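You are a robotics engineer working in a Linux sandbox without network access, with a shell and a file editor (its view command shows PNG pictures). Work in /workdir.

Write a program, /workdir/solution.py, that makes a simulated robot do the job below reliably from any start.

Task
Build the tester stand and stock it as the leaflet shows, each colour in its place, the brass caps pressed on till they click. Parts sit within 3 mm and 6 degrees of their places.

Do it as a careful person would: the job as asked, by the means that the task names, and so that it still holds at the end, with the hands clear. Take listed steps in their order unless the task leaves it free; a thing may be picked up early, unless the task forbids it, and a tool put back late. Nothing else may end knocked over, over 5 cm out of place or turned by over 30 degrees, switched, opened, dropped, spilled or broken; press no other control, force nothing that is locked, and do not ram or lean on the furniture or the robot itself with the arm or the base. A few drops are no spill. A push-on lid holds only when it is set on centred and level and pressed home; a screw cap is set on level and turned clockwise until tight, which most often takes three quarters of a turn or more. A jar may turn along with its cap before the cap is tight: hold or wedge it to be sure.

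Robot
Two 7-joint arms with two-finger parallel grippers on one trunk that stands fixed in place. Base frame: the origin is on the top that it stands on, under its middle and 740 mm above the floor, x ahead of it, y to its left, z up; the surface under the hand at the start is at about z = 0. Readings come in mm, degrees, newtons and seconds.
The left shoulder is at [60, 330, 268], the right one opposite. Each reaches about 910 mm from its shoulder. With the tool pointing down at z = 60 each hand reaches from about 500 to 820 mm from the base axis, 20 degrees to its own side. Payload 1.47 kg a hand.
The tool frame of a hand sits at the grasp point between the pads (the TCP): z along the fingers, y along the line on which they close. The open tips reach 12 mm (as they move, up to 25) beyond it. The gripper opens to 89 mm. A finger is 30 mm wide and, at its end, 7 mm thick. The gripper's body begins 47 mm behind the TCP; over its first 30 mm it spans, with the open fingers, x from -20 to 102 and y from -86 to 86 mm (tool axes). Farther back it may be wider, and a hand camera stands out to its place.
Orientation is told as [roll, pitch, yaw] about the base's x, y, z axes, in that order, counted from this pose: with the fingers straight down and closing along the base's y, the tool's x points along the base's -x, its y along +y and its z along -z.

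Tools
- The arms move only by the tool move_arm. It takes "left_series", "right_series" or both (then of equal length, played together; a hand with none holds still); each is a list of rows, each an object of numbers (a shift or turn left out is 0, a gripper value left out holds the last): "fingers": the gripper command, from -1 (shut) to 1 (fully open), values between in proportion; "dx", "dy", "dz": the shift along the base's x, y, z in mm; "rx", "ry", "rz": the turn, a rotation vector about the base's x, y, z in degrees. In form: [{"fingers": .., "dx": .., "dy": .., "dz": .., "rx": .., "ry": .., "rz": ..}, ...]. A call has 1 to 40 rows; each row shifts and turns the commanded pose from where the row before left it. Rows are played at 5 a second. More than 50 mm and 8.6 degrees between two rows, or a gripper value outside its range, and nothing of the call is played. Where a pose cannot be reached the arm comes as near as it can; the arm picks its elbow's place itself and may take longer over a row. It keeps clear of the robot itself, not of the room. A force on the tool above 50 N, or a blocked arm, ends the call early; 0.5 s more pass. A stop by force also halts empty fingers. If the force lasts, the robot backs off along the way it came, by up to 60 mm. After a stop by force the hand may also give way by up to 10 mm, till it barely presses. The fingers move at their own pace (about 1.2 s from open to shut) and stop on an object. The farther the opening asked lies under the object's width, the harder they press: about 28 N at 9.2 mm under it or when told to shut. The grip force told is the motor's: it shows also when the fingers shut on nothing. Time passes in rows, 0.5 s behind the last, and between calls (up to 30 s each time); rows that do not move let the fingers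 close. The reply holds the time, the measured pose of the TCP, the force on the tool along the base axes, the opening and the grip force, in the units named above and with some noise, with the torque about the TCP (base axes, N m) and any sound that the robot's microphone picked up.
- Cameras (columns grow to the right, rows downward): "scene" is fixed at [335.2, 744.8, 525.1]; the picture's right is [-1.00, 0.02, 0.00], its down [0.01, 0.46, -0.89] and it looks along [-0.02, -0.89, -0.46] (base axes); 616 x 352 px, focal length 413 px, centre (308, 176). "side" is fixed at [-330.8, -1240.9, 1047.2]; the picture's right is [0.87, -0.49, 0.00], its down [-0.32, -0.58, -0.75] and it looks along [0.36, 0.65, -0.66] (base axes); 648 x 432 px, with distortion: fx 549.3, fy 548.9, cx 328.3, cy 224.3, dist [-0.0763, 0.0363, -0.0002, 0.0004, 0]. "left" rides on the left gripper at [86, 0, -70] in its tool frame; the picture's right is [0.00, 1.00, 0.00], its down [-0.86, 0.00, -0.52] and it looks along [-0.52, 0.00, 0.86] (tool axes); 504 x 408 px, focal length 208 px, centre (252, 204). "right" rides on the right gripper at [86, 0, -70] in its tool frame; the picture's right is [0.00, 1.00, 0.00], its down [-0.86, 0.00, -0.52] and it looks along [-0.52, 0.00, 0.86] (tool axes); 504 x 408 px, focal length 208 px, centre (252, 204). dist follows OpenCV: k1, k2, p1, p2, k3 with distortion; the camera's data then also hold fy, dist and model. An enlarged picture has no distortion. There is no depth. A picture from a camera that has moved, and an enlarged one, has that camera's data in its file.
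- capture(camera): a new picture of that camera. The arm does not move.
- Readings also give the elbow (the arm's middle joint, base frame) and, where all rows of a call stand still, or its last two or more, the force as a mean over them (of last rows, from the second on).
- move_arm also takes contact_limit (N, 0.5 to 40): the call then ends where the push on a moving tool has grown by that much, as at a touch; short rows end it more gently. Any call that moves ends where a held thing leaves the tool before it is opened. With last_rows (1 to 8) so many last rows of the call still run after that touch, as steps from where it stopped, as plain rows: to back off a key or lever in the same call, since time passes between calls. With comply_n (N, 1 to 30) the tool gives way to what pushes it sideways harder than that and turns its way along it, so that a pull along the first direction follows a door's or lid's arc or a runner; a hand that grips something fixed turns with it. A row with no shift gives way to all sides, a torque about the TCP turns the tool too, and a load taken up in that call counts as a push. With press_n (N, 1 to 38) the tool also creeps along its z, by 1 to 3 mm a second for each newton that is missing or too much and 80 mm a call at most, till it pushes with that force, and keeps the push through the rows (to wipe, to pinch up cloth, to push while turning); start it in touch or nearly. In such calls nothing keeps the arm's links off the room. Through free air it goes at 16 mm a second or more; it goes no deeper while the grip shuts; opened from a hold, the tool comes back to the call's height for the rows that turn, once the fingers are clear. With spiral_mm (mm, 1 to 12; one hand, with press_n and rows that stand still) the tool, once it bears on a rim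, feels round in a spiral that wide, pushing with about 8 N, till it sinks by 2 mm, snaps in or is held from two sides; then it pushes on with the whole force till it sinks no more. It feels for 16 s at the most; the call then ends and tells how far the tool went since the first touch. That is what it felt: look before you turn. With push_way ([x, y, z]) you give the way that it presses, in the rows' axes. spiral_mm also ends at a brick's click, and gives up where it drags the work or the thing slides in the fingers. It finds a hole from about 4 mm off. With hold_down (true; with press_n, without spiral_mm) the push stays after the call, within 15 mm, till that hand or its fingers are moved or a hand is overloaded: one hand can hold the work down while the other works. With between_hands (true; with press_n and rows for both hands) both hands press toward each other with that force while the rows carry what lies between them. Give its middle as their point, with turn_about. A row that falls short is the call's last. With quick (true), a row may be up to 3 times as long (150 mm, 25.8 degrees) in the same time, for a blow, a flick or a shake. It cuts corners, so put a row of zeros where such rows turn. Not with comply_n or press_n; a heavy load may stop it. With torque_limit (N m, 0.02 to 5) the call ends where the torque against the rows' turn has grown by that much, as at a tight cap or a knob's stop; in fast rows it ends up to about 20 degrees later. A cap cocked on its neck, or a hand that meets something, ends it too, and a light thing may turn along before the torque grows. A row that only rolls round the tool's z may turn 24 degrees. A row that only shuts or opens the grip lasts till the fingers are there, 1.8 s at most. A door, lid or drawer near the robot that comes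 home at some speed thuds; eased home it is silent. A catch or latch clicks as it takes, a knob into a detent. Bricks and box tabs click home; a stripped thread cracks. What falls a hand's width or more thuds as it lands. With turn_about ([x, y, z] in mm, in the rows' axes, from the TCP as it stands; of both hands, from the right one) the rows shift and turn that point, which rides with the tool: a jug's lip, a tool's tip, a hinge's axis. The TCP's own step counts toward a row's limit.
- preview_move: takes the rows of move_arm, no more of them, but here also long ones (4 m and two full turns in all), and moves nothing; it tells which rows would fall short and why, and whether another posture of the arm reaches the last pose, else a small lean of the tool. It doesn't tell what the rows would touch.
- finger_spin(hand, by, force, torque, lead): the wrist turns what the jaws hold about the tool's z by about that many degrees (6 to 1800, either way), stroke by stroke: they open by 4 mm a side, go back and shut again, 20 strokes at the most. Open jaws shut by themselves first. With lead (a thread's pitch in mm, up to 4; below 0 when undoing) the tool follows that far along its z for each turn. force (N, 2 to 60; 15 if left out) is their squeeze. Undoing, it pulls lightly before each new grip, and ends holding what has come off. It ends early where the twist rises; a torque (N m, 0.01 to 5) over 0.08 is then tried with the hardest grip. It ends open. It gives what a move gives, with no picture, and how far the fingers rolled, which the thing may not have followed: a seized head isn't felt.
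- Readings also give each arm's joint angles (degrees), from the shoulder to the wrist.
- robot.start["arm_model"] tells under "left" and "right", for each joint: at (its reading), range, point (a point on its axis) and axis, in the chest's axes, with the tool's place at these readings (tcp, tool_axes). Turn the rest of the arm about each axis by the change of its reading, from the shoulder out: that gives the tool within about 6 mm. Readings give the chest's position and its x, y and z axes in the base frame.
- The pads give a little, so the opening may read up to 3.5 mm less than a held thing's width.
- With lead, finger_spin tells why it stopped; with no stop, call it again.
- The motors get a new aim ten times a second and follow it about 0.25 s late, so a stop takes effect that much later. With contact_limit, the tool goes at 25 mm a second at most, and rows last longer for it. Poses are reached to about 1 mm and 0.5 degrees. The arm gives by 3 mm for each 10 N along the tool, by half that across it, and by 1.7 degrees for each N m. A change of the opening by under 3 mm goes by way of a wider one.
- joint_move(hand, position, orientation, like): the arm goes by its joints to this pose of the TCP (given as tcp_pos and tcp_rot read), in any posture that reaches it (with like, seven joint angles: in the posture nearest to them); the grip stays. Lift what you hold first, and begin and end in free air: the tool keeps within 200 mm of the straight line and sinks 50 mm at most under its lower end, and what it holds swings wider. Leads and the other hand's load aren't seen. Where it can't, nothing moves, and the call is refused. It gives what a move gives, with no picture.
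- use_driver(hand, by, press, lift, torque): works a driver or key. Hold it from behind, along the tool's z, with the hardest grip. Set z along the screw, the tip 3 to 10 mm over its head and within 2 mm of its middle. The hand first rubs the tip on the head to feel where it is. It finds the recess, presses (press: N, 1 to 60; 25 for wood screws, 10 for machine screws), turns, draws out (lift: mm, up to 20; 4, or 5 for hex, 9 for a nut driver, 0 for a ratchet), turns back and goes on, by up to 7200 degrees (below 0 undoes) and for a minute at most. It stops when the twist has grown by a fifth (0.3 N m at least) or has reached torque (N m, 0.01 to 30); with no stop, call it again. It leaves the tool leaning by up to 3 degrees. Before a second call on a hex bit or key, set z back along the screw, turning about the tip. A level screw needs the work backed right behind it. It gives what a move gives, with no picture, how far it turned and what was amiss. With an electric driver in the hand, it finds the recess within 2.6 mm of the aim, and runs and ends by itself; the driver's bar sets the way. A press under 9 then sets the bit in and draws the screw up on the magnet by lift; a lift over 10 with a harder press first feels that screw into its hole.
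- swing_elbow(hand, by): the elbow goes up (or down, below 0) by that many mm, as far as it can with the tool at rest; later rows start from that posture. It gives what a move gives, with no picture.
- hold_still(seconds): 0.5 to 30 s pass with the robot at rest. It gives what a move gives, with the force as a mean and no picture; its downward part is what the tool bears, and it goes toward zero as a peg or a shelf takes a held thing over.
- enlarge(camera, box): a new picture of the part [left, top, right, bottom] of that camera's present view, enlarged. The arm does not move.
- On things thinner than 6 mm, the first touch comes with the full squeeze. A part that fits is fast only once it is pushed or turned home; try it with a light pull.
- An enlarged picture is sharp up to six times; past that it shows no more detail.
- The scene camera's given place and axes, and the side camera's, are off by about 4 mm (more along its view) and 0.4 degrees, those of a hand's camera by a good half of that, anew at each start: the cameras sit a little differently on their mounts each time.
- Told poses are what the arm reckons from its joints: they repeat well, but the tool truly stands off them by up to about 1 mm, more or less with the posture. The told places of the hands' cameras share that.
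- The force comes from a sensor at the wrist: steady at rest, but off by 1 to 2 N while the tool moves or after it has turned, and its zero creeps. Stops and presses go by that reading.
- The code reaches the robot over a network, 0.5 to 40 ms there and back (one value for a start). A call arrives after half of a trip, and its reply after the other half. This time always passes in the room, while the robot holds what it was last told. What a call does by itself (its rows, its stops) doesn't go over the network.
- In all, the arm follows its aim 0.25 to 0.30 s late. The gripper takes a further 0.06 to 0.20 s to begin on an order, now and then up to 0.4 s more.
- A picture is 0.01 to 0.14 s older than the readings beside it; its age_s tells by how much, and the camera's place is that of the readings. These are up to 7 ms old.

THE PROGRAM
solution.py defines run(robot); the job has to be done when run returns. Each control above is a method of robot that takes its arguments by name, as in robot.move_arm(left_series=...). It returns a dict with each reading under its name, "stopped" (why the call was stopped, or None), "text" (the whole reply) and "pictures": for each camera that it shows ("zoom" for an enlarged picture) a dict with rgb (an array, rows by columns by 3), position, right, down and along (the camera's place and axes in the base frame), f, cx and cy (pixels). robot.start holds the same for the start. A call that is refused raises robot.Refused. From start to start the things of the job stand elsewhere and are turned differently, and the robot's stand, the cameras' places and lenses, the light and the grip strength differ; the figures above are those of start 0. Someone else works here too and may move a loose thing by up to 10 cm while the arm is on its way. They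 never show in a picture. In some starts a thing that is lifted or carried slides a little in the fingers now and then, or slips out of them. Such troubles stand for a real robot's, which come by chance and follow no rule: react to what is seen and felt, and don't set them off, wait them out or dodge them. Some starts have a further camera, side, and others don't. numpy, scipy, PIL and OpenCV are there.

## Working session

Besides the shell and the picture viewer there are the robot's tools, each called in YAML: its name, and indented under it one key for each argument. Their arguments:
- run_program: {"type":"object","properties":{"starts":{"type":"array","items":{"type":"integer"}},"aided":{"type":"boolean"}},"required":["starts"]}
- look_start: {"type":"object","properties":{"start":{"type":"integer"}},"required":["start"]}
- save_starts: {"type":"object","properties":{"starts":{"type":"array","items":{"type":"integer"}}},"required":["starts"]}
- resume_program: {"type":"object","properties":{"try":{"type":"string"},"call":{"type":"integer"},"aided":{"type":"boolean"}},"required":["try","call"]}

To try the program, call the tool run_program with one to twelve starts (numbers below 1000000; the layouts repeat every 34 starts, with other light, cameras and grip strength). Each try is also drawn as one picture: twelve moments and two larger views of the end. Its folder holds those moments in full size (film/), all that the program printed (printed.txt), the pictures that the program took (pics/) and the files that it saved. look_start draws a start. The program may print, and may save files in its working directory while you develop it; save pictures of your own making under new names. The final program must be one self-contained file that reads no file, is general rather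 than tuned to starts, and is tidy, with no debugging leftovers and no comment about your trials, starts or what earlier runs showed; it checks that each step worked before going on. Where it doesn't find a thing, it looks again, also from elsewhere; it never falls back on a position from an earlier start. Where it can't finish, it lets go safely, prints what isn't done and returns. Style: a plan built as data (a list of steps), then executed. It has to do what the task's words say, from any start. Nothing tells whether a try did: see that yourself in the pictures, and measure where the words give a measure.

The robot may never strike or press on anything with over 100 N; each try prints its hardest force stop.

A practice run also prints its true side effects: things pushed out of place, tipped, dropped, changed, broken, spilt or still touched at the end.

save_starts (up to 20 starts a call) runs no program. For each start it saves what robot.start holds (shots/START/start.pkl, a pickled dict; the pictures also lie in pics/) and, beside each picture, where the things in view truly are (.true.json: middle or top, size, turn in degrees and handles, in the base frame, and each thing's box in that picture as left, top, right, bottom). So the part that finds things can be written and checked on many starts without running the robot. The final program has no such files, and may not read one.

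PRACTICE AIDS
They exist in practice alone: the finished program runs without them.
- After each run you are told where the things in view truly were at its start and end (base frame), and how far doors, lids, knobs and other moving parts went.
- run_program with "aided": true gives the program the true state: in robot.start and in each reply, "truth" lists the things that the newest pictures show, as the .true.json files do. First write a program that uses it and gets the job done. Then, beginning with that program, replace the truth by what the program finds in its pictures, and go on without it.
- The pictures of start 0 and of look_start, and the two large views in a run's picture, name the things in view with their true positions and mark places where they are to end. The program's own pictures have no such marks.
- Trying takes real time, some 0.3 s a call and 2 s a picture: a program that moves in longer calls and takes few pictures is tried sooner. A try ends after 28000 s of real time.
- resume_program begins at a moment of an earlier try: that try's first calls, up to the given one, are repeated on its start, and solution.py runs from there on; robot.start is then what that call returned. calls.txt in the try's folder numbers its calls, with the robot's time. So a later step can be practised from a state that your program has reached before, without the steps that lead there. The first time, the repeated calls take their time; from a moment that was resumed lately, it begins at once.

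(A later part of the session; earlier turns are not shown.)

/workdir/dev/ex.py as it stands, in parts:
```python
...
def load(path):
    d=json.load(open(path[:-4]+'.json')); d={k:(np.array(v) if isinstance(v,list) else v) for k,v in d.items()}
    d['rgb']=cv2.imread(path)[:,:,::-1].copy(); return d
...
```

run_program:
  starts: [0,3,7,8,10,11,12,13]

```text
start 0: the program ran to its end; ended at 43 s after 24 calls; force stops 0; side effects: none; picture: runs/013_start0/film.png
truly, at the start (base frame, mm): tester stand base middle [292.0, -267.0, 13.0], turned -7.0 degrees; shelf cheek middle [235.0, -494.0, 49.0], turned -91.0 degrees; forked post middle [455.0, -499.0, 120.0], turned -91.0 degrees; shelf cheek middle [320.0, -496.0, 49.0], turned -91.0 degrees; forked post middle [456.0, -444.0, 120.0], turned -91.0 degrees; bottle shelf middle [274.0, -683.0, 16.0], turned 28.0 degrees; header sign middle [339.0, -551.0, 35.0], turned -1.0 degrees; purple serum tester middle [267.0, 249.0, 48.0], turned 44.0 degrees; purple cream tester middle [311.0, -96.0, 20.0], turned 43.0 degrees; purple name plate middle [331.0, -438.0, 26.0], turned -91.0 degrees; pink serum tester middle [337.0, 105.0, 57.0], turned -32.0 degrees; pink cream tester middle [261.0, -15.0, 29.0], turned -43.0 degrees; pink name plate middle [221.0, -435.0, 26.0], turned -91.0 degrees; green serum tester middle [442.0, -114.0, 48.0], turned 42.0 degrees; green cream tester middle [405.0, 253.0, 20.0], turned 35.0 degrees; green name plate middle [386.0, -439.0, 26.0], turned -91.0 degrees
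truly, at the end (base frame, mm): tester stand base middle [292.0, -267.0, 13.0], turned -7.0 degrees; shelf cheek middle [235.0, -494.0, 49.0], turned -91.0 degrees; forked post middle [455.0, -499.0, 120.0], turned -91.0 degrees; shelf cheek middle [320.0, -496.0, 49.0], turned -91.0 degrees; forked post middle [456.0, -444.0, 120.0], turned -91.0 degrees; bottle shelf middle [274.0, -683.0, 16.0], turned 28.0 degrees; header sign middle [339.0, -551.0, 35.0], turned -1.0 degrees; purple serum tester middle [267.0, 249.0, 48.0], turned 44.0 degrees; purple cream tester middle [311.0, -96.0, 20.0], turned 43.0 degrees; purple name plate middle [331.0, -438.0, 26.0], turned -91.0 degrees; pink serum tester middle [337.0, 105.0, 57.0], turned -32.0 degrees; pink cream tester middle [261.0, -15.0, 29.0], turned -43.0 degrees; pink name plate middle [221.0, -435.0, 26.0], turned -91.0 degrees; green serum tester middle [442.0, -114.0, 48.0], turned 42.0 degrees; green cream tester middle [405.0, 253.0, 20.0], turned 35.0 degrees; green name plate middle [386.0, -439.0, 26.0], turned -91.0 degrees
real 621.5092751979828 649.5136611461639

start 3: the program ran to its end; ended at 45 s after 25 calls; force stops 0; side effects: none; picture: runs/013_start3/film.png
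truly, at the start (base frame, mm): tester stand base middle [222.0, -107.0, 13.0], turned -95.0 degrees; shelf cheek middle [211.0, -392.0, 49.0], turned -94.0 degrees; forked post middle [430.0, -407.0, 120.0], turned -94.0 degrees; shelf cheek middle [296.0, -398.0, 49.0], turned -94.0 degrees; forked post middle [434.0, -352.0, 120.0], turned -94.0 degrees; bottle shelf middle [215.0, -515.0, 19.0], turned -5.0 degrees; header sign middle [312.0, -454.0, 35.0], turned -4.0 degrees; purple serum tester middle [155.0, 196.0, 57.0], turned 149.0 degrees; purple cream tester middle [34.0, 167.0, 20.0], turned -25.0 degrees; purple name plate middle [310.0, -340.0, 26.0], turned -94.0 degrees; pink serum tester middle [418.0, 354.0, 15.0], turned -179.0 degrees; pink cream tester middle [377.0, -111.0, 20.0], turned -4.0 degrees; pink name plate middle [200.0, -333.0, 26.0], turned -94.0 degrees; green serum tester middle [438.0, -185.0, 48.0], turned 104.0 degrees; green cream tester middle [243.0, 174.0, 29.0], turned 143.0 degrees; green name plate middle [365.0, -344.0, 26.0], turned -94.0 degrees
truly, at the end (base frame, mm): tester stand base middle [222.0, -107.0, 13.0], turned -95.0 degrees; shelf cheek middle [211.0, -392.0, 49.0], turned -94.0 degrees; forked post middle [430.0, -407.0, 120.0], turned -94.0 degrees; shelf cheek middle [296.0, -398.0, 49.0], turned -94.0 degrees; forked post middle [434.0, -352.0, 120.0], turned -94.0 degrees; bottle shelf middle [215.0, -515.0, 19.0], turned -5.0 degrees; header sign middle [312.0, -454.0, 35.0], turned -4.0 degrees; purple serum tester middle [155.0, 196.0, 57.0], turned 149.0 degrees; purple cream tester middle [34.0, 167.0, 20.0], turned -25.0 degrees; purple name plate middle [310.0, -340.0, 26.0], turned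 -94.0 degrees; pink serum tester middle [418.0, 354.0, 15.0], turned -179.0 degrees; pink cream tester middle [377.0, -111.0, 20.0], turned -4.0 degrees; pink name plate middle [200.0, -333.0, 26.0], turned -94.0 degrees; green serum tester middle [438.0, -185.0, 48.0], turned 104.0 degrees; green cream tester middle [243.0, 174.0, 29.0], turned 143.0 degrees; green name plate middle [365.0, -344.0, 26.0], turned -94.0 degrees
real 600.1797082424164 633.7792820930481

start 7: the program ran to its end; ended at 42 s after 25 calls; force stops 0; side effects: none; picture: runs/013_start7/film.png
truly, at the start (base frame, mm): tester stand base middle [219.0, -110.0, 13.0], turned 8.0 degrees; shelf cheek middle [234.0, -394.0, 49.0], turned -91.0 degrees; forked post middle [454.0, -399.0, 120.0], turned -91.0 degrees; shelf cheek middle [319.0, -396.0, 49.0], turned -91.0 degrees; forked post middle [455.0, -344.0, 120.0], turned -91.0 degrees; bottle shelf middle [382.0, -543.0, 19.0], turned -165.0 degrees; header sign middle [338.0, -451.0, 35.0], turned -1.0 degrees; purple serum tester middle [495.0, 190.0, 39.0], turned -91.0 degrees; purple cream tester middle [357.0, 68.0, 29.0], turned 9.0 degrees; purple name plate middle [330.0, -338.0, 26.0], turned -91.0 degrees; pink serum tester middle [378.0, 135.0, 57.0], turned 76.0 degrees; pink cream tester middle [523.0, -121.0, 20.0], turned 49.0 degrees; pink name plate middle [220.0, -335.0, 26.0], turned -91.0 degrees; green serum tester middle [424.0, -18.0, 48.0], turned 121.0 degrees; green cream tester middle [343.0, 344.0, 20.0], turned 110.0 degrees; green name plate middle [385.0, -339.0, 26.0], turned -91.0 degrees
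truly, at the end (base frame, mm): tester stand base middle [219.0, -110.0, 13.0], turned 8.0 degrees; shelf cheek middle [234.0, -394.0, 49.0], turned -91.0 degrees; forked post middle [454.0, -399.0, 120.0], turned -91.0 degrees; shelf cheek middle [319.0, -396.0, 49.0], turned -91.0 degrees; forked post middle [455.0, -344.0, 120.0], turned -91.0 degrees; bottle shelf middle [382.0, -543.0, 19.0], turned -165.0 degrees; header sign middle [338.0, -451.0, 35.0], turned -1.0 degrees; purple serum tester middle [495.0, 190.0, 39.0], turned -91.0 degrees; purple cream tester middle [357.0, 68.0, 29.0], turned 9.0 degrees; purple name plate middle [330.0, -338.0, 26.0], turned -91.0 degrees; pink serum tester middle [378.0, 135.0, 57.0], turned 76.0 degrees; pink cream tester middle [523.0, -121.0, 20.0], turned 49.0 degrees; pink name plate middle [220.0, -335.0, 26.0], turned -91.0 degrees; green serum tester middle [424.0, -18.0, 48.0], turned 121.0 degrees; green cream tester middle [343.0, 344.0, 20.0], turned 110.0 degrees; green name plate middle [385.0, -339.0, 26.0], turned -91.0 degrees
real 597.2226355075836 630.0264229774475

start 8: the program ran to its end; ended at 43 s after 24 calls; force stops 0; side effects: led lamp was pushed out of place; led lamp is still touched; picture: runs/013_start8/film.png
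truly, at the start (base frame, mm): tester stand base middle [270.0, 184.0, 13.0], turned -93.0 degrees; shelf cheek middle [240.0, -95.0, 49.0], turned -90.0 degrees; forked post middle [460.0, -95.0, 120.0], turned -90.0 degrees; shelf cheek middle [325.0, -95.0, 49.0], turned -90.0 degrees; forked post middle [460.0, -40.0, 120.0], turned -90.0 degrees; bottle shelf middle [434.0, -328.0, 10.0], turned -16.0 degrees; header sign middle [345.0, -150.0, 35.0], turned 0.0 degrees; purple serum tester middle [223.0, 407.0, 57.0], turned 136.0 degrees; purple cream tester middle [141.0, 555.0, 20.0], turned 37.0 degrees; purple name plate middle [335.0, -37.0, 26.0], turned -90.0 degrees; pink serum tester middle [405.0, 202.0, 48.0], turned -149.0 degrees; pink cream tester middle [378.0, 519.0, 29.0], turned -105.0 degrees; pink name plate middle [225.0, -37.0, 26.0], turned -90.0 degrees; green serum tester middle [472.0, 678.0, 48.0], turned 175.0 degrees; green cream tester middle [237.0, 509.0, 29.0], turned 116.0 degrees; green name plate middle [390.0, -37.0, 26.0], turned -90.0 degrees
truly, at the end (base frame, mm): tester stand base middle [270.0, 184.0, 13.0], turned -93.0 degrees; shelf cheek middle [240.0, -95.0, 49.0], turned -90.0 degrees; forked post middle [460.0, -95.0, 120.0], turned -90.0 degrees; shelf cheek middle [325.0, -95.0, 49.0], turned -90.0 degrees; forked post middle [460.0, -40.0, 120.0], turned -90.0 degrees; bottle shelf middle [434.0, -328.0, 10.0], turned -16.0 degrees; header sign middle [345.0, -150.0, 35.0], turned 0.0 degrees; purple serum tester middle [223.0, 407.0, 57.0], turned 136.0 degrees; purple cream tester middle [141.0, 555.0, 20.0], turned 37.0 degrees; purple name plate middle [335.0, -37.0, 26.0], turned -90.0 degrees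; pink serum tester middle [405.0, 202.0, 48.0], turned -149.0 degrees; pink cream tester middle [378.0, 519.0, 29.0], turned -105.0 degrees; pink name plate middle [225.0, -37.0, 26.0], turned -90.0 degrees; green serum tester middle [472.0, 678.0, 48.0], turned 175.0 degrees; green cream tester middle [237.0, 509.0, 29.0], turned 116.0 degrees; green name plate middle [390.0, -37.0, 26.0], turned -90.0 degrees
real 622.5949759483337 653.7605772018433

start 10: the program ran to its end; ended at 44 s after 25 calls; force stops 0; side effects: none; picture: runs/013_start10/film.png
truly, at the start (base frame, mm): tester stand base middle [280.0, -120.0, 13.0], turned -90.0 degrees; shelf cheek middle [249.0, -395.0, 49.0], turned -92.0 degrees; forked post middle [469.0, -401.0, 120.0], turned -92.0 degrees; shelf cheek middle [334.0, -397.0, 49.0], turned -92.0 degrees; forked post middle [470.0, -346.0, 120.0], turned -92.0 degrees; bottle shelf middle [441.0, -578.0, 17.0], turned -144.0 degrees; header sign middle [352.0, -453.0, 35.0], turned -2.0 degrees; purple serum tester middle [146.0, 35.0, 48.0], turned 159.0 degrees; purple cream tester middle [209.0, 131.0, 29.0], turned 26.0 degrees; purple name plate middle [345.0, -339.0, 26.0], turned -92.0 degrees; pink serum tester middle [406.0, 352.0, 48.0], turned -70.0 degrees; pink cream tester middle [434.0, 22.0, 20.0], turned 178.0 degrees; pink name plate middle [235.0, -337.0, 26.0], turned -92.0 degrees; green serum tester middle [417.0, -179.0, 48.0], turned 24.0 degrees; green cream tester middle [363.0, 280.0, 29.0], turned -173.0 degrees; green name plate middle [400.0, -341.0, 26.0], turned -92.0 degrees
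truly, at the end (base frame, mm): tester stand base middle [280.0, -120.0, 13.0], turned -90.0 degrees; shelf cheek middle [249.0, -395.0, 49.0], turned -92.0 degrees; forked post middle [469.0, -401.0, 120.0], turned -92.0 degrees; shelf cheek middle [334.0, -397.0, 49.0], turned -92.0 degrees; forked post middle [470.0, -346.0, 120.0], turned -92.0 degrees; bottle shelf middle [441.0, -578.0, 17.0], turned -144.0 degrees; header sign middle [352.0, -453.0, 35.0], turned -2.0 degrees; purple serum tester middle [146.0, 35.0, 48.0], turned 159.0 degrees; purple cream tester middle [209.0, 131.0, 29.0], turned 26.0 degrees; purple name plate middle [345.0, -339.0, 26.0], turned -92.0 degrees; pink serum tester middle [406.0, 352.0, 48.0], turned -70.0 degrees; pink cream tester middle [434.0, 22.0, 20.0], turned 178.0 degrees; pink name plate middle [235.0, -337.0, 26.0], turned -92.0 degrees; green serum tester middle [417.0, -179.0, 48.0], turned 24.0 degrees; green cream tester middle [363.0, 280.0, 29.0], turned -173.0 degrees; green name plate middle [400.0, -341.0, 26.0], turned -92.0 degrees
real 597.7626285552979 629.8449876308441

start 11: the program ran to its end; ended at 45 s after 25 calls; force stops 0; side effects: none; picture: runs/013_start11/film.png
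truly, at the start (base frame, mm): tester stand base middle [506.0, -273.0, 13.0], turned -9.0 degrees; shelf cheek middle [237.0, -498.0, 49.0], turned -89.0 degrees; forked post middle [457.0, -494.0, 120.0], turned -89.0 degrees; shelf cheek middle [322.0, -497.0, 49.0], turned -89.0 degrees; forked post middle [456.0, -439.0, 120.0], turned -89.0 degrees; bottle shelf middle [240.0, -691.0, 15.0], turned -28.0 degrees; header sign middle [343.0, -551.0, 35.0], turned 1.0 degrees; purple serum tester middle [396.0, 86.0, 57.0], turned 14.0 degrees; purple cream tester middle [147.0, 81.0, 20.0], turned -19.0 degrees; purple name plate middle [331.0, -438.0, 26.0], turned -89.0 degrees; pink serum tester middle [485.0, 172.0, 43.0], turned -24.0 degrees; pink cream tester middle [154.0, -131.0, 20.0], turned -139.0 degrees; pink name plate middle [221.0, -441.0, 26.0], turned -89.0 degrees; green serum tester middle [249.0, 138.0, 57.0], turned -123.0 degrees; green cream tester middle [364.0, 140.0, 29.0], turned 12.0 degrees; green name plate middle [386.0, -437.0, 26.0], turned -89.0 degrees
truly, at the end (base frame, mm): tester stand base middle [506.0, -273.0, 13.0], turned -9.0 degrees; shelf cheek middle [237.0, -498.0, 49.0], turned -89.0 degrees; forked post middle [457.0, -494.0, 120.0], turned -89.0 degrees; shelf cheek middle [322.0, -497.0, 49.0], turned -89.0 degrees; forked post middle [456.0, -439.0, 120.0], turned -89.0 degrees; bottle shelf middle [240.0, -691.0, 15.0], turned -28.0 degrees; header sign middle [343.0, -551.0, 35.0], turned 1.0 degrees; purple serum tester middle [396.0, 86.0, 57.0], turned 14.0 degrees; purple cream tester middle [147.0, 81.0, 20.0], turned -19.0 degrees; purple name plate middle [331.0, -438.0, 26.0], turned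 -89.0 degrees; pink serum tester middle [485.0, 172.0, 43.0], turned -24.0 degrees; pink cream tester middle [154.0, -131.0, 20.0], turned -139.0 degrees; pink name plate middle [221.0, -441.0, 26.0], turned -89.0 degrees; green serum tester middle [249.0, 138.0, 57.0], turned -123.0 degrees; green cream tester middle [364.0, 140.0, 29.0], turned 12.0 degrees; green name plate middle [386.0, -437.0, 26.0], turned -89.0 degrees
real 600.5309593677521 634.3154354095459

start 12: the program ran to its end; ended at 44 s after 25 calls; force stops 0; side effects: led lamp is still touched; picture: runs/013_start12/film.png
truly, at the start (base frame, mm): tester stand base middle [237.0, -28.0, 13.0], turned 139.0 degrees; shelf cheek middle [240.0, -295.0, 49.0], turned -90.0 degrees; forked post middle [460.0, -295.0, 120.0], turned -90.0 degrees; shelf cheek middle [325.0, -295.0, 49.0], turned -90.0 degrees; forked post middle [460.0, -240.0, 120.0], turned -90.0 degrees; bottle shelf middle [285.0, -482.0, 15.0], turned -168.0 degrees; header sign middle [345.0, -350.0, 35.0], turned 0.0 degrees; purple serum tester middle [398.0, 466.0, 48.0], turned 31.0 degrees; purple cream tester middle [208.0, 349.0, 29.0], turned -116.0 degrees; purple name plate middle [335.0, -237.0, 26.0], turned -90.0 degrees; pink serum tester middle [315.0, 279.0, 57.0], turned 172.0 degrees; pink cream tester middle [273.0, 177.0, 29.0], turned 161.0 degrees; pink name plate middle [225.0, -237.0, 26.0], turned -90.0 degrees; green serum tester middle [538.0, -19.0, 48.0], turned 112.0 degrees; green cream tester middle [282.0, 461.0, 20.0], turned -45.0 degrees; green name plate middle [390.0, -237.0, 26.0], turned -90.0 degrees
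truly, at the end (base frame, mm): tester stand base middle [237.0, -28.0, 13.0], turned 139.0 degrees; shelf cheek middle [240.0, -295.0, 49.0], turned -90.0 degrees; forked post middle [460.0, -295.0, 120.0], turned -90.0 degrees; shelf cheek middle [325.0, -295.0, 49.0], turned -90.0 degrees; forked post middle [460.0, -240.0, 120.0], turned -90.0 degrees; bottle shelf middle [285.0, -482.0, 15.0], turned -168.0 degrees; header sign middle [345.0, -350.0, 35.0], turned 0.0 degrees; purple serum tester middle [398.0, 466.0, 48.0], turned 31.0 degrees; purple cream tester middle [208.0, 349.0, 29.0], turned -116.0 degrees; purple name plate middle [335.0, -237.0, 26.0], turned -90.0 degrees; pink serum tester middle [315.0, 279.0, 57.0], turned 172.0 degrees; pink cream tester middle [273.0, 177.0, 29.0], turned 161.0 degrees; pink name plate middle [225.0, -237.0, 26.0], turned -90.0 degrees; green serum tester middle [538.0, -19.0, 48.0], turned 112.0 degrees; green cream tester middle [282.0, 461.0, 20.0], turned -45.0 degrees; green name plate middle [390.0, -237.0, 26.0], turned -90.0 degrees
real 619.408209323883 652.3552176952362

start 13: the program ran to its end; ended at 44 s after 25 calls; force stops 0; side effects: none; picture: runs/013_start13/film.png
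truly, at the start (base frame, mm): tester stand base middle [280.0, -120.0, 13.0], turned -90.0 degrees; shelf cheek middle [240.0, -395.0, 49.0], turned -90.0 degrees; forked post middle [460.0, -395.0, 120.0], turned -90.0 degrees; shelf cheek middle [325.0, -395.0, 49.0], turned -90.0 degrees; forked post middle [460.0, -340.0, 120.0], turned -90.0 degrees; bottle shelf middle [222.0, -618.0, 10.0], turned 167.0 degrees; header sign middle [345.0, -450.0, 35.0], turned 0.0 degrees; purple serum tester middle [448.0, -35.0, 48.0], turned -140.0 degrees; purple cream tester middle [271.0, 315.0, 25.0], turned -169.0 degrees; purple name plate middle [335.0, -337.0, 26.0], turned -90.0 degrees; pink serum tester middle [360.0, 281.0, 57.0], turned -26.0 degrees; pink cream tester middle [381.0, 355.0, 20.0], turned -22.0 degrees; pink name plate middle [225.0, -337.0, 26.0], turned -90.0 degrees; green serum tester middle [237.0, 199.0, 57.0], turned -26.0 degrees; green cream tester middle [131.0, 125.0, 20.0], turned 148.0 degrees; green name plate middle [390.0, -337.0, 26.0], turned -90.0 degrees
truly, at the end (base frame, mm): tester stand base middle [280.0, -120.0, 13.0], turned -90.0 degrees; shelf cheek middle [240.0, -395.0, 49.0], turned -90.0 degrees; forked post middle [460.0, -395.0, 120.0], turned -90.0 degrees; shelf cheek middle [325.0, -395.0, 49.0], turned -90.0 degrees; forked post middle [460.0, -340.0, 120.0], turned -90.0 degrees; bottle shelf middle [222.0, -618.0, 10.0], turned 167.0 degrees; header sign middle [345.0, -450.0, 35.0], turned 0.0 degrees; purple serum tester middle [448.0, -35.0, 48.0], turned -140.0 degrees; purple cream tester middle [271.0, 315.0, 25.0], turned -169.0 degrees; purple name plate middle [335.0, -337.0, 26.0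], turned -90.0 degrees; pink serum tester middle [360.0, 281.0, 57.0], turned -26.0 degrees; pink cream tester middle [381.0, 355.0, 20.0], turned -22.0 degrees; pink name plate middle [225.0, -337.0, 26.0], turned -90.0 degrees; green serum tester middle [237.0, 199.0, 57.0], turned -26.0 degrees; green cream tester middle [131.0, 125.0, 20.0], turned 148.0 degrees; green name plate middle [390.0, -337.0, 26.0], turned -90.0 degrees
real 622.5173788070679 649.9430205821991
```

```bash
cd /workdir; ls runs/013_start8/film; python3 mont.py -c 3 -g 1.3 runs/013_start8/film/$(ls runs/013_start8/film | head -1) runs/013_start8/film/$(ls runs/013_start8/film | sed -n 4p) runs/013_start8/film/$(ls runs/013_start8/film | tail -1) shots/{12,15,19}/pics/000_side.png  shots/{15,19,4}/pics/000_scene.png
```

```text
00_0s.png
01_6s.png
02_6s.png
03_8s.png
04_13s.png
05_18s.png
06_18s.png
07_24s.png
08_31s.png
09_38s.png
10_38s.png
11_43s.png
```

View /workdir/m.png

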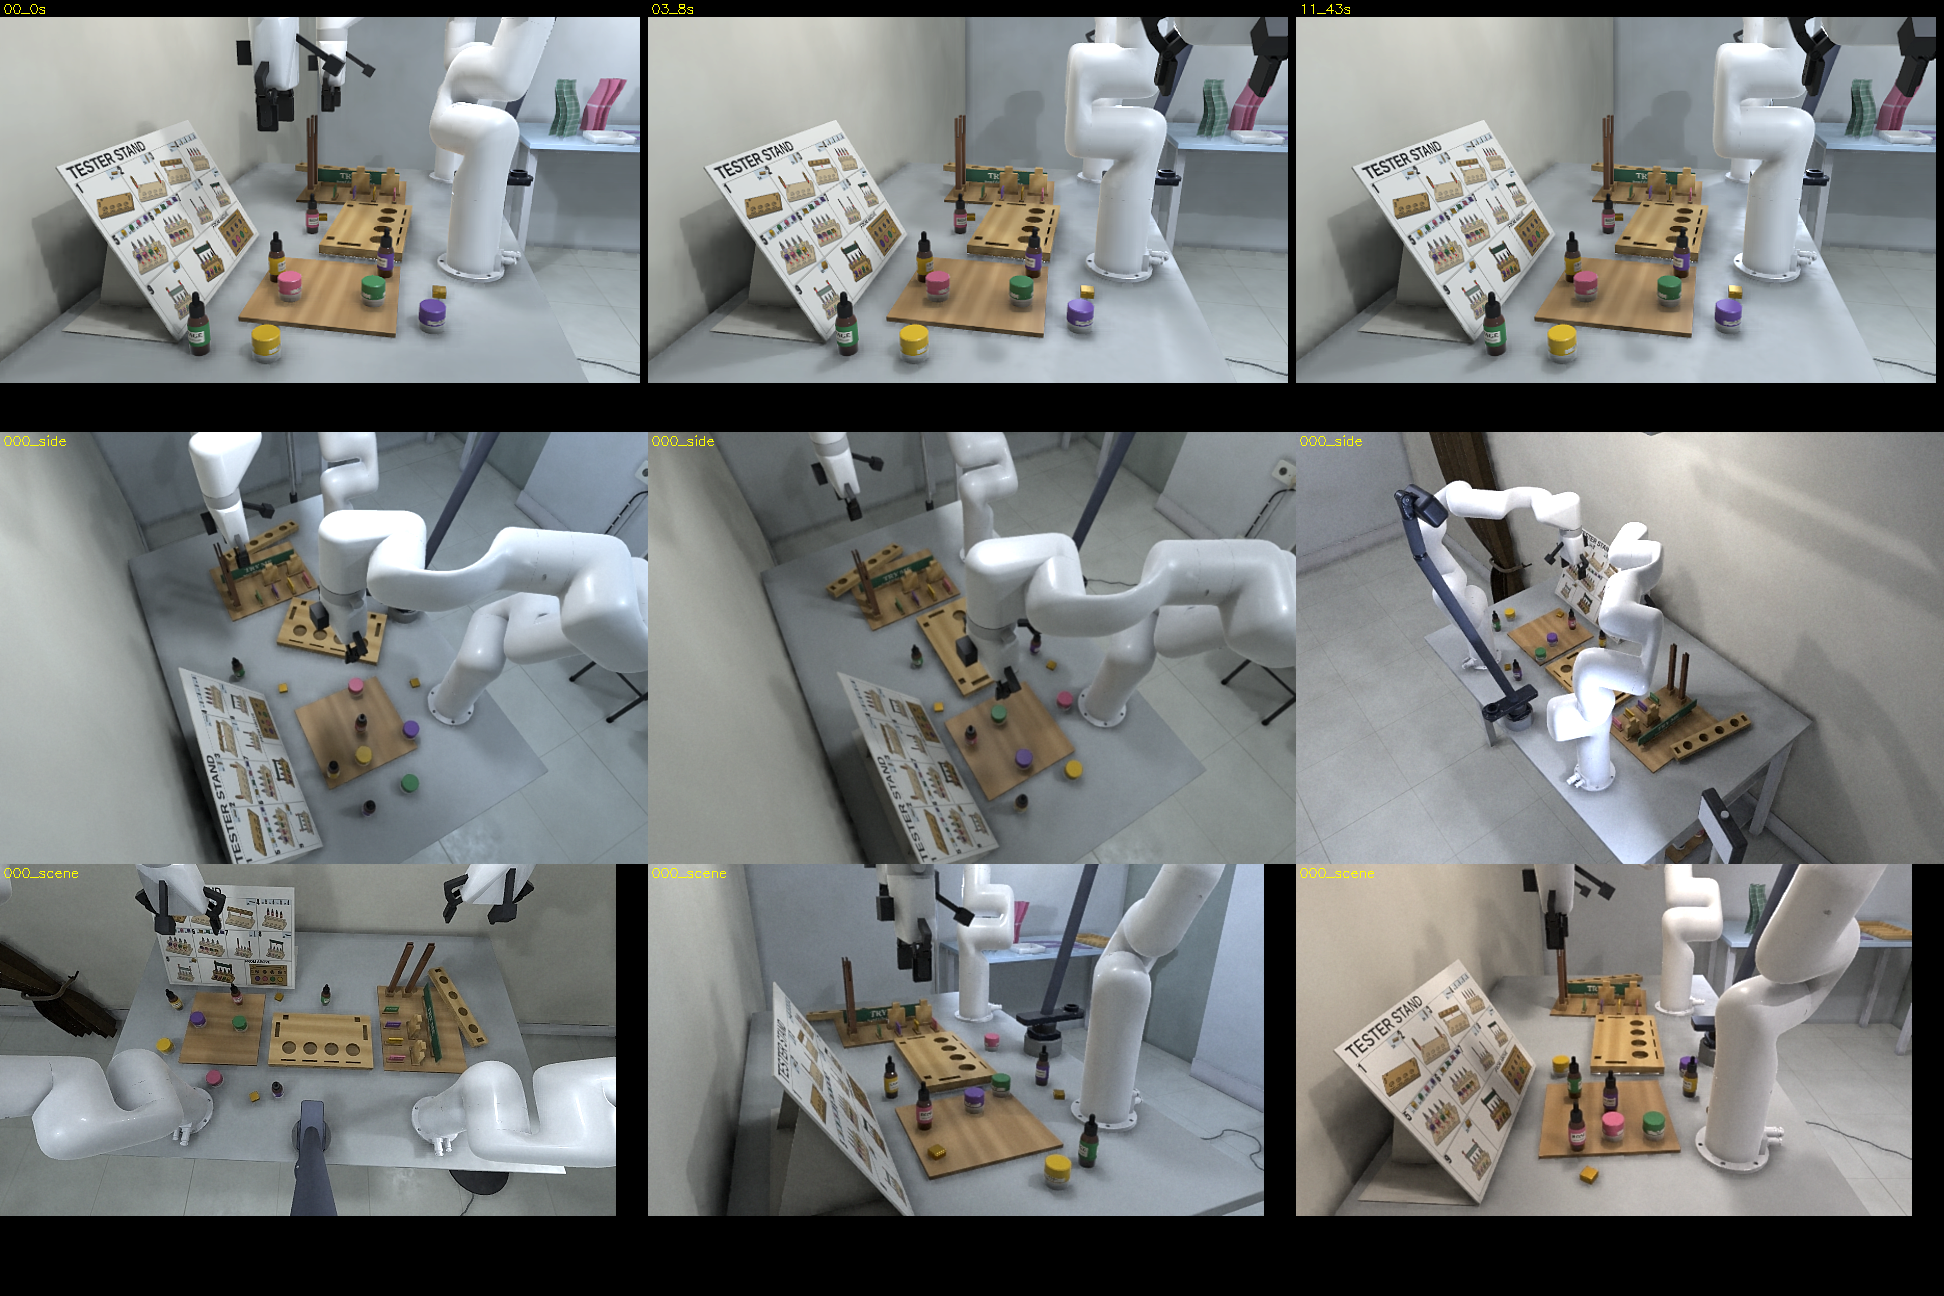

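```bash
cd /workdir; python3 - <<'E'
import json,numpy as np
def ray(s,c,u,v):
    d=json.load(open(f'shots/{s}/pics/000_{c}.json')); x=np.array([u-d['cx'],v-d['cy']])/d['f']
    if 'dist' in d:
        y=x.copy()
        for i in range(9): r=y@y; y=x/(1+d['dist'][0]*r+d['dist'][1]*r*r)
        x=y
    r=x[0]*np.array(d['right'])+x[1]*np.array(d['down'])+np.array(d['along']); return np.array(d['position']),r/np.linalg.norm(r)
Y0={0:-495,1:-495,8:-95,9:-395,19:-295,12:-295,15:-295,5:-395,3:-395}
def tri(obs):
    A=0;b=0
    for s,c,u,v in obs:
        p,r=ray(s,c,u,v); p=p-[0,Y0[s],0]; M=np.eye(3)-np.outer(r,r); A=A+M; b=b+M@p
    X=np.linalg.solve(A,b)
    print(X.round(),[round(np.linalg.norm(np.cross(X-(ray(*o)[0]-[0,Y0[o[0]],0]),ray(*o)[1]))) for o in obs])
tri([(1,'side',455,355),(9,'side',482,108),(8,'side',492,33),(19,'side',429,393)])
def z0(s,c,u,v,z=0):
    p,r=ray(s,c,u,v); X=p+r*(z-p[2])/r[2]; print(s,X.round(),'rel',round(X[1]-Y0[s]))
z0(1,'side',360,417);z0(1,'side',537,281);z0(19,'side',515,288);z0(15,'scene',565,308);z0(15,'scene',478,74);z0(12,'side',548,338);z0(12,'side',128,131);z0(8,'side',60,373);z0(5,'side',145,335)
z0(9,'side',456,283,-730);z0(5,'side',210,415,-730);z0(15,'scene',478,310,-730)
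E
python3 mont.py -c 4 -r -g 1.3 runs/013_start{8,12}/pics/*zoom.png
```

```text
[  26. -524.  381.] [4, 5, 5, 5]
1 [ -64. -841.    0.] rel -346
1 [ 731. -837.    0.] rel -342
19 [ 733. -634.    0.] rel -339
15 [ -53. -639.    0.] rel -344
15 [ 742. -606.    0.] rel -311
12 [-59. 599.   0.] rel 894
12 [ 741. -618.   -0.] rel -323
8 [736. 806.   0.] rel 901
5 [ -43. -737.    0.] rel -342
9 [  12. -923. -730.] rel -528
5 [  16. -876. -730.] rel -481
15 [ -34. -814. -730.] rel -519
```

View /workdir/m.png

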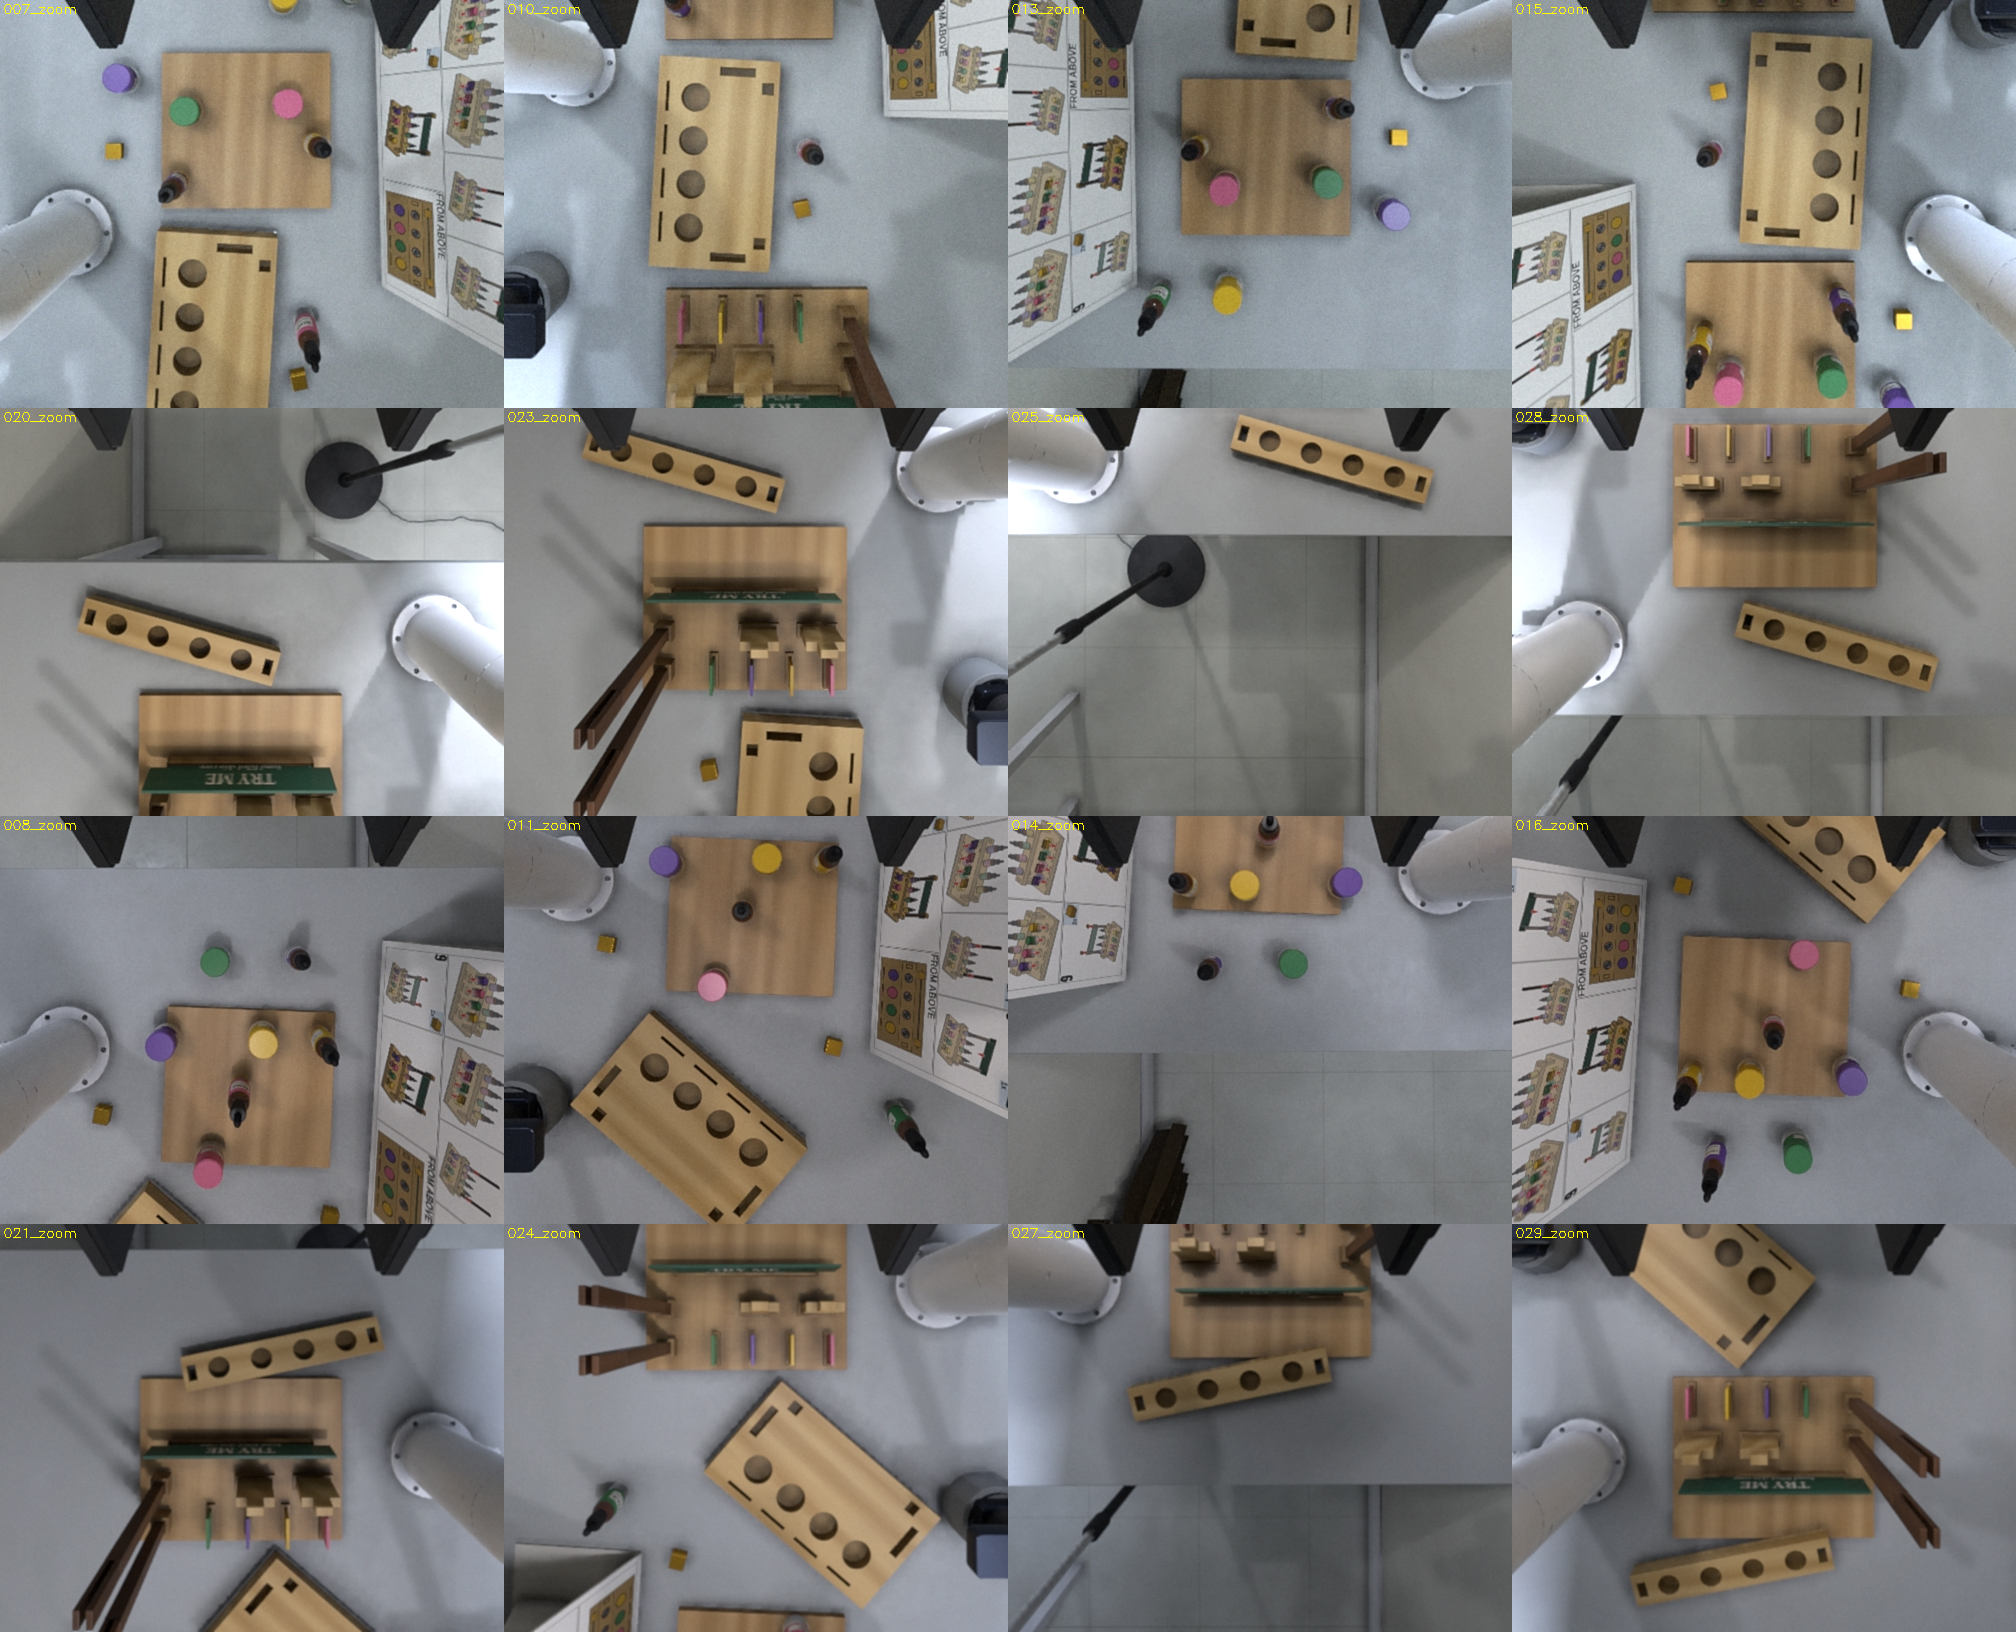

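```bash
cd /workdir; python3 mont.py -c 4 -g 1.4 runs/008_start1/pics/0{06,07,09,10,11,12,16,17,24,25,27,28,31,32,33,23}_zoom.png
```

```text
(no output)
```

View /workdir/m.png

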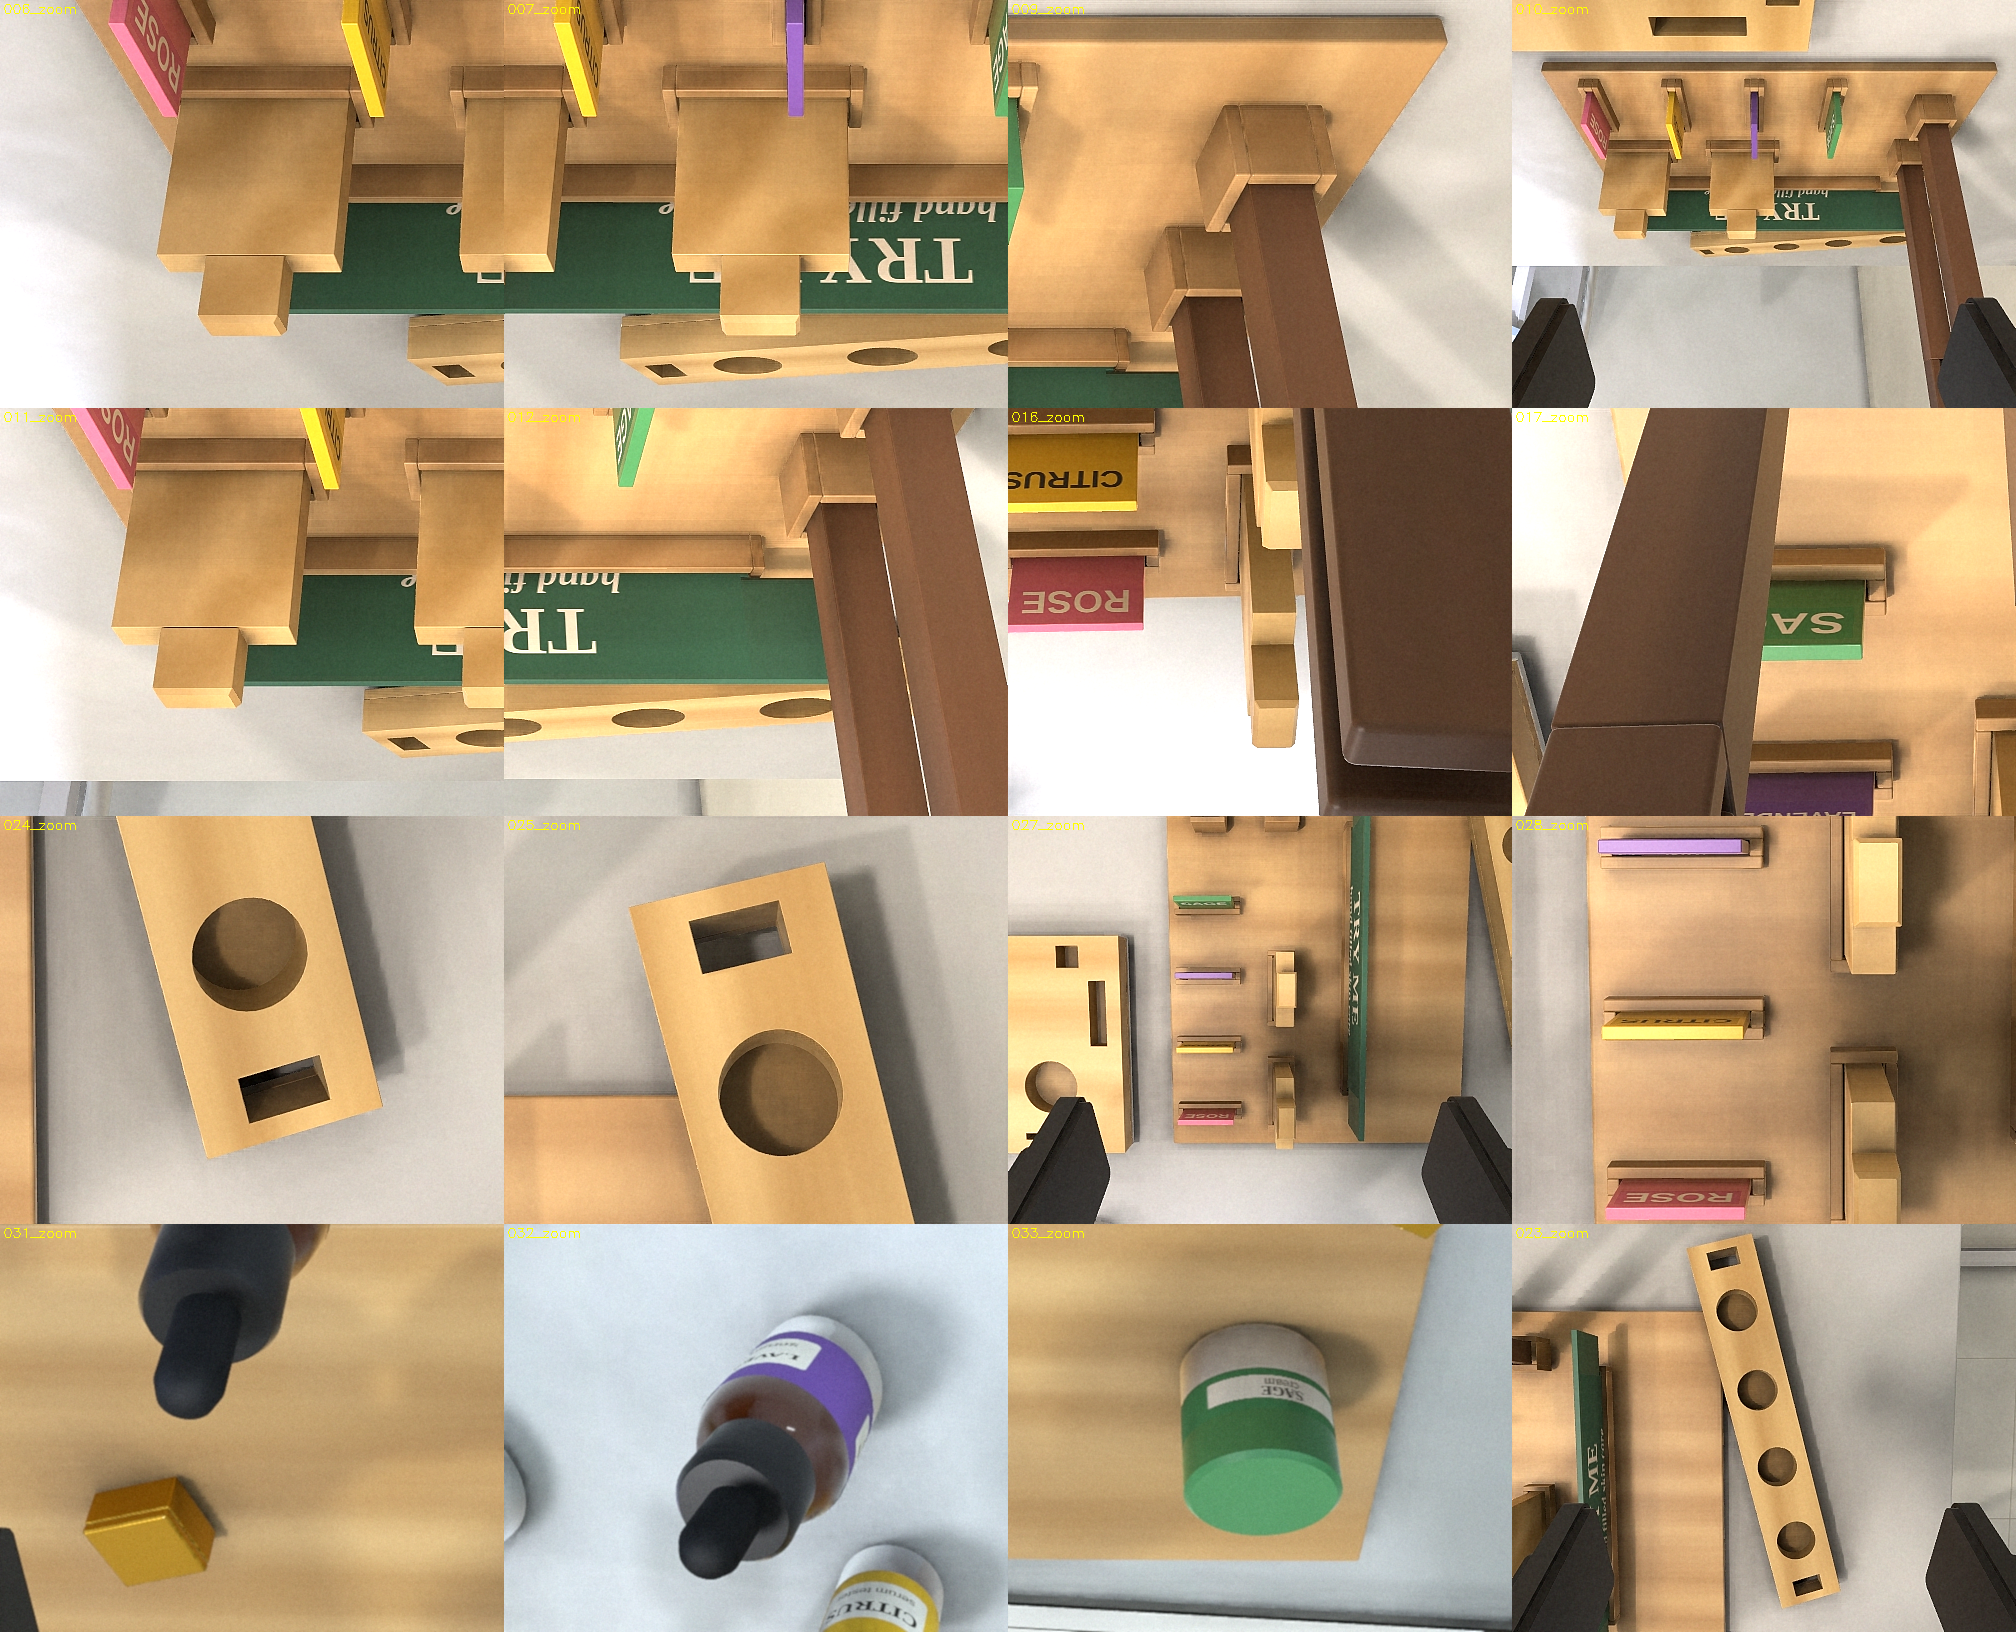

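```bash
cd /workdir; python3 mont.py -c 4 -g 1.3 runs/013_start13/pics/*zoom.png; ls runs/013_start13/pics/*zoom.png; sed -i 's/^PARKED = .*/PARKED = np.array([-30.0, -10, 0, 65, 0, 80, 0])/' src/b_arm.py
```

```text
runs/013_start13/pics/008_zoom.png
runs/013_start13/pics/011_zoom.png
runs/013_start13/pics/014_zoom.png
runs/013_start13/pics/016_zoom.png
runs/013_start13/pics/021_zoom.png
runs/013_start13/pics/023_zoom.png
runs/013_start13/pics/026_zoom.png
runs/013_start13/pics/028_zoom.png
```

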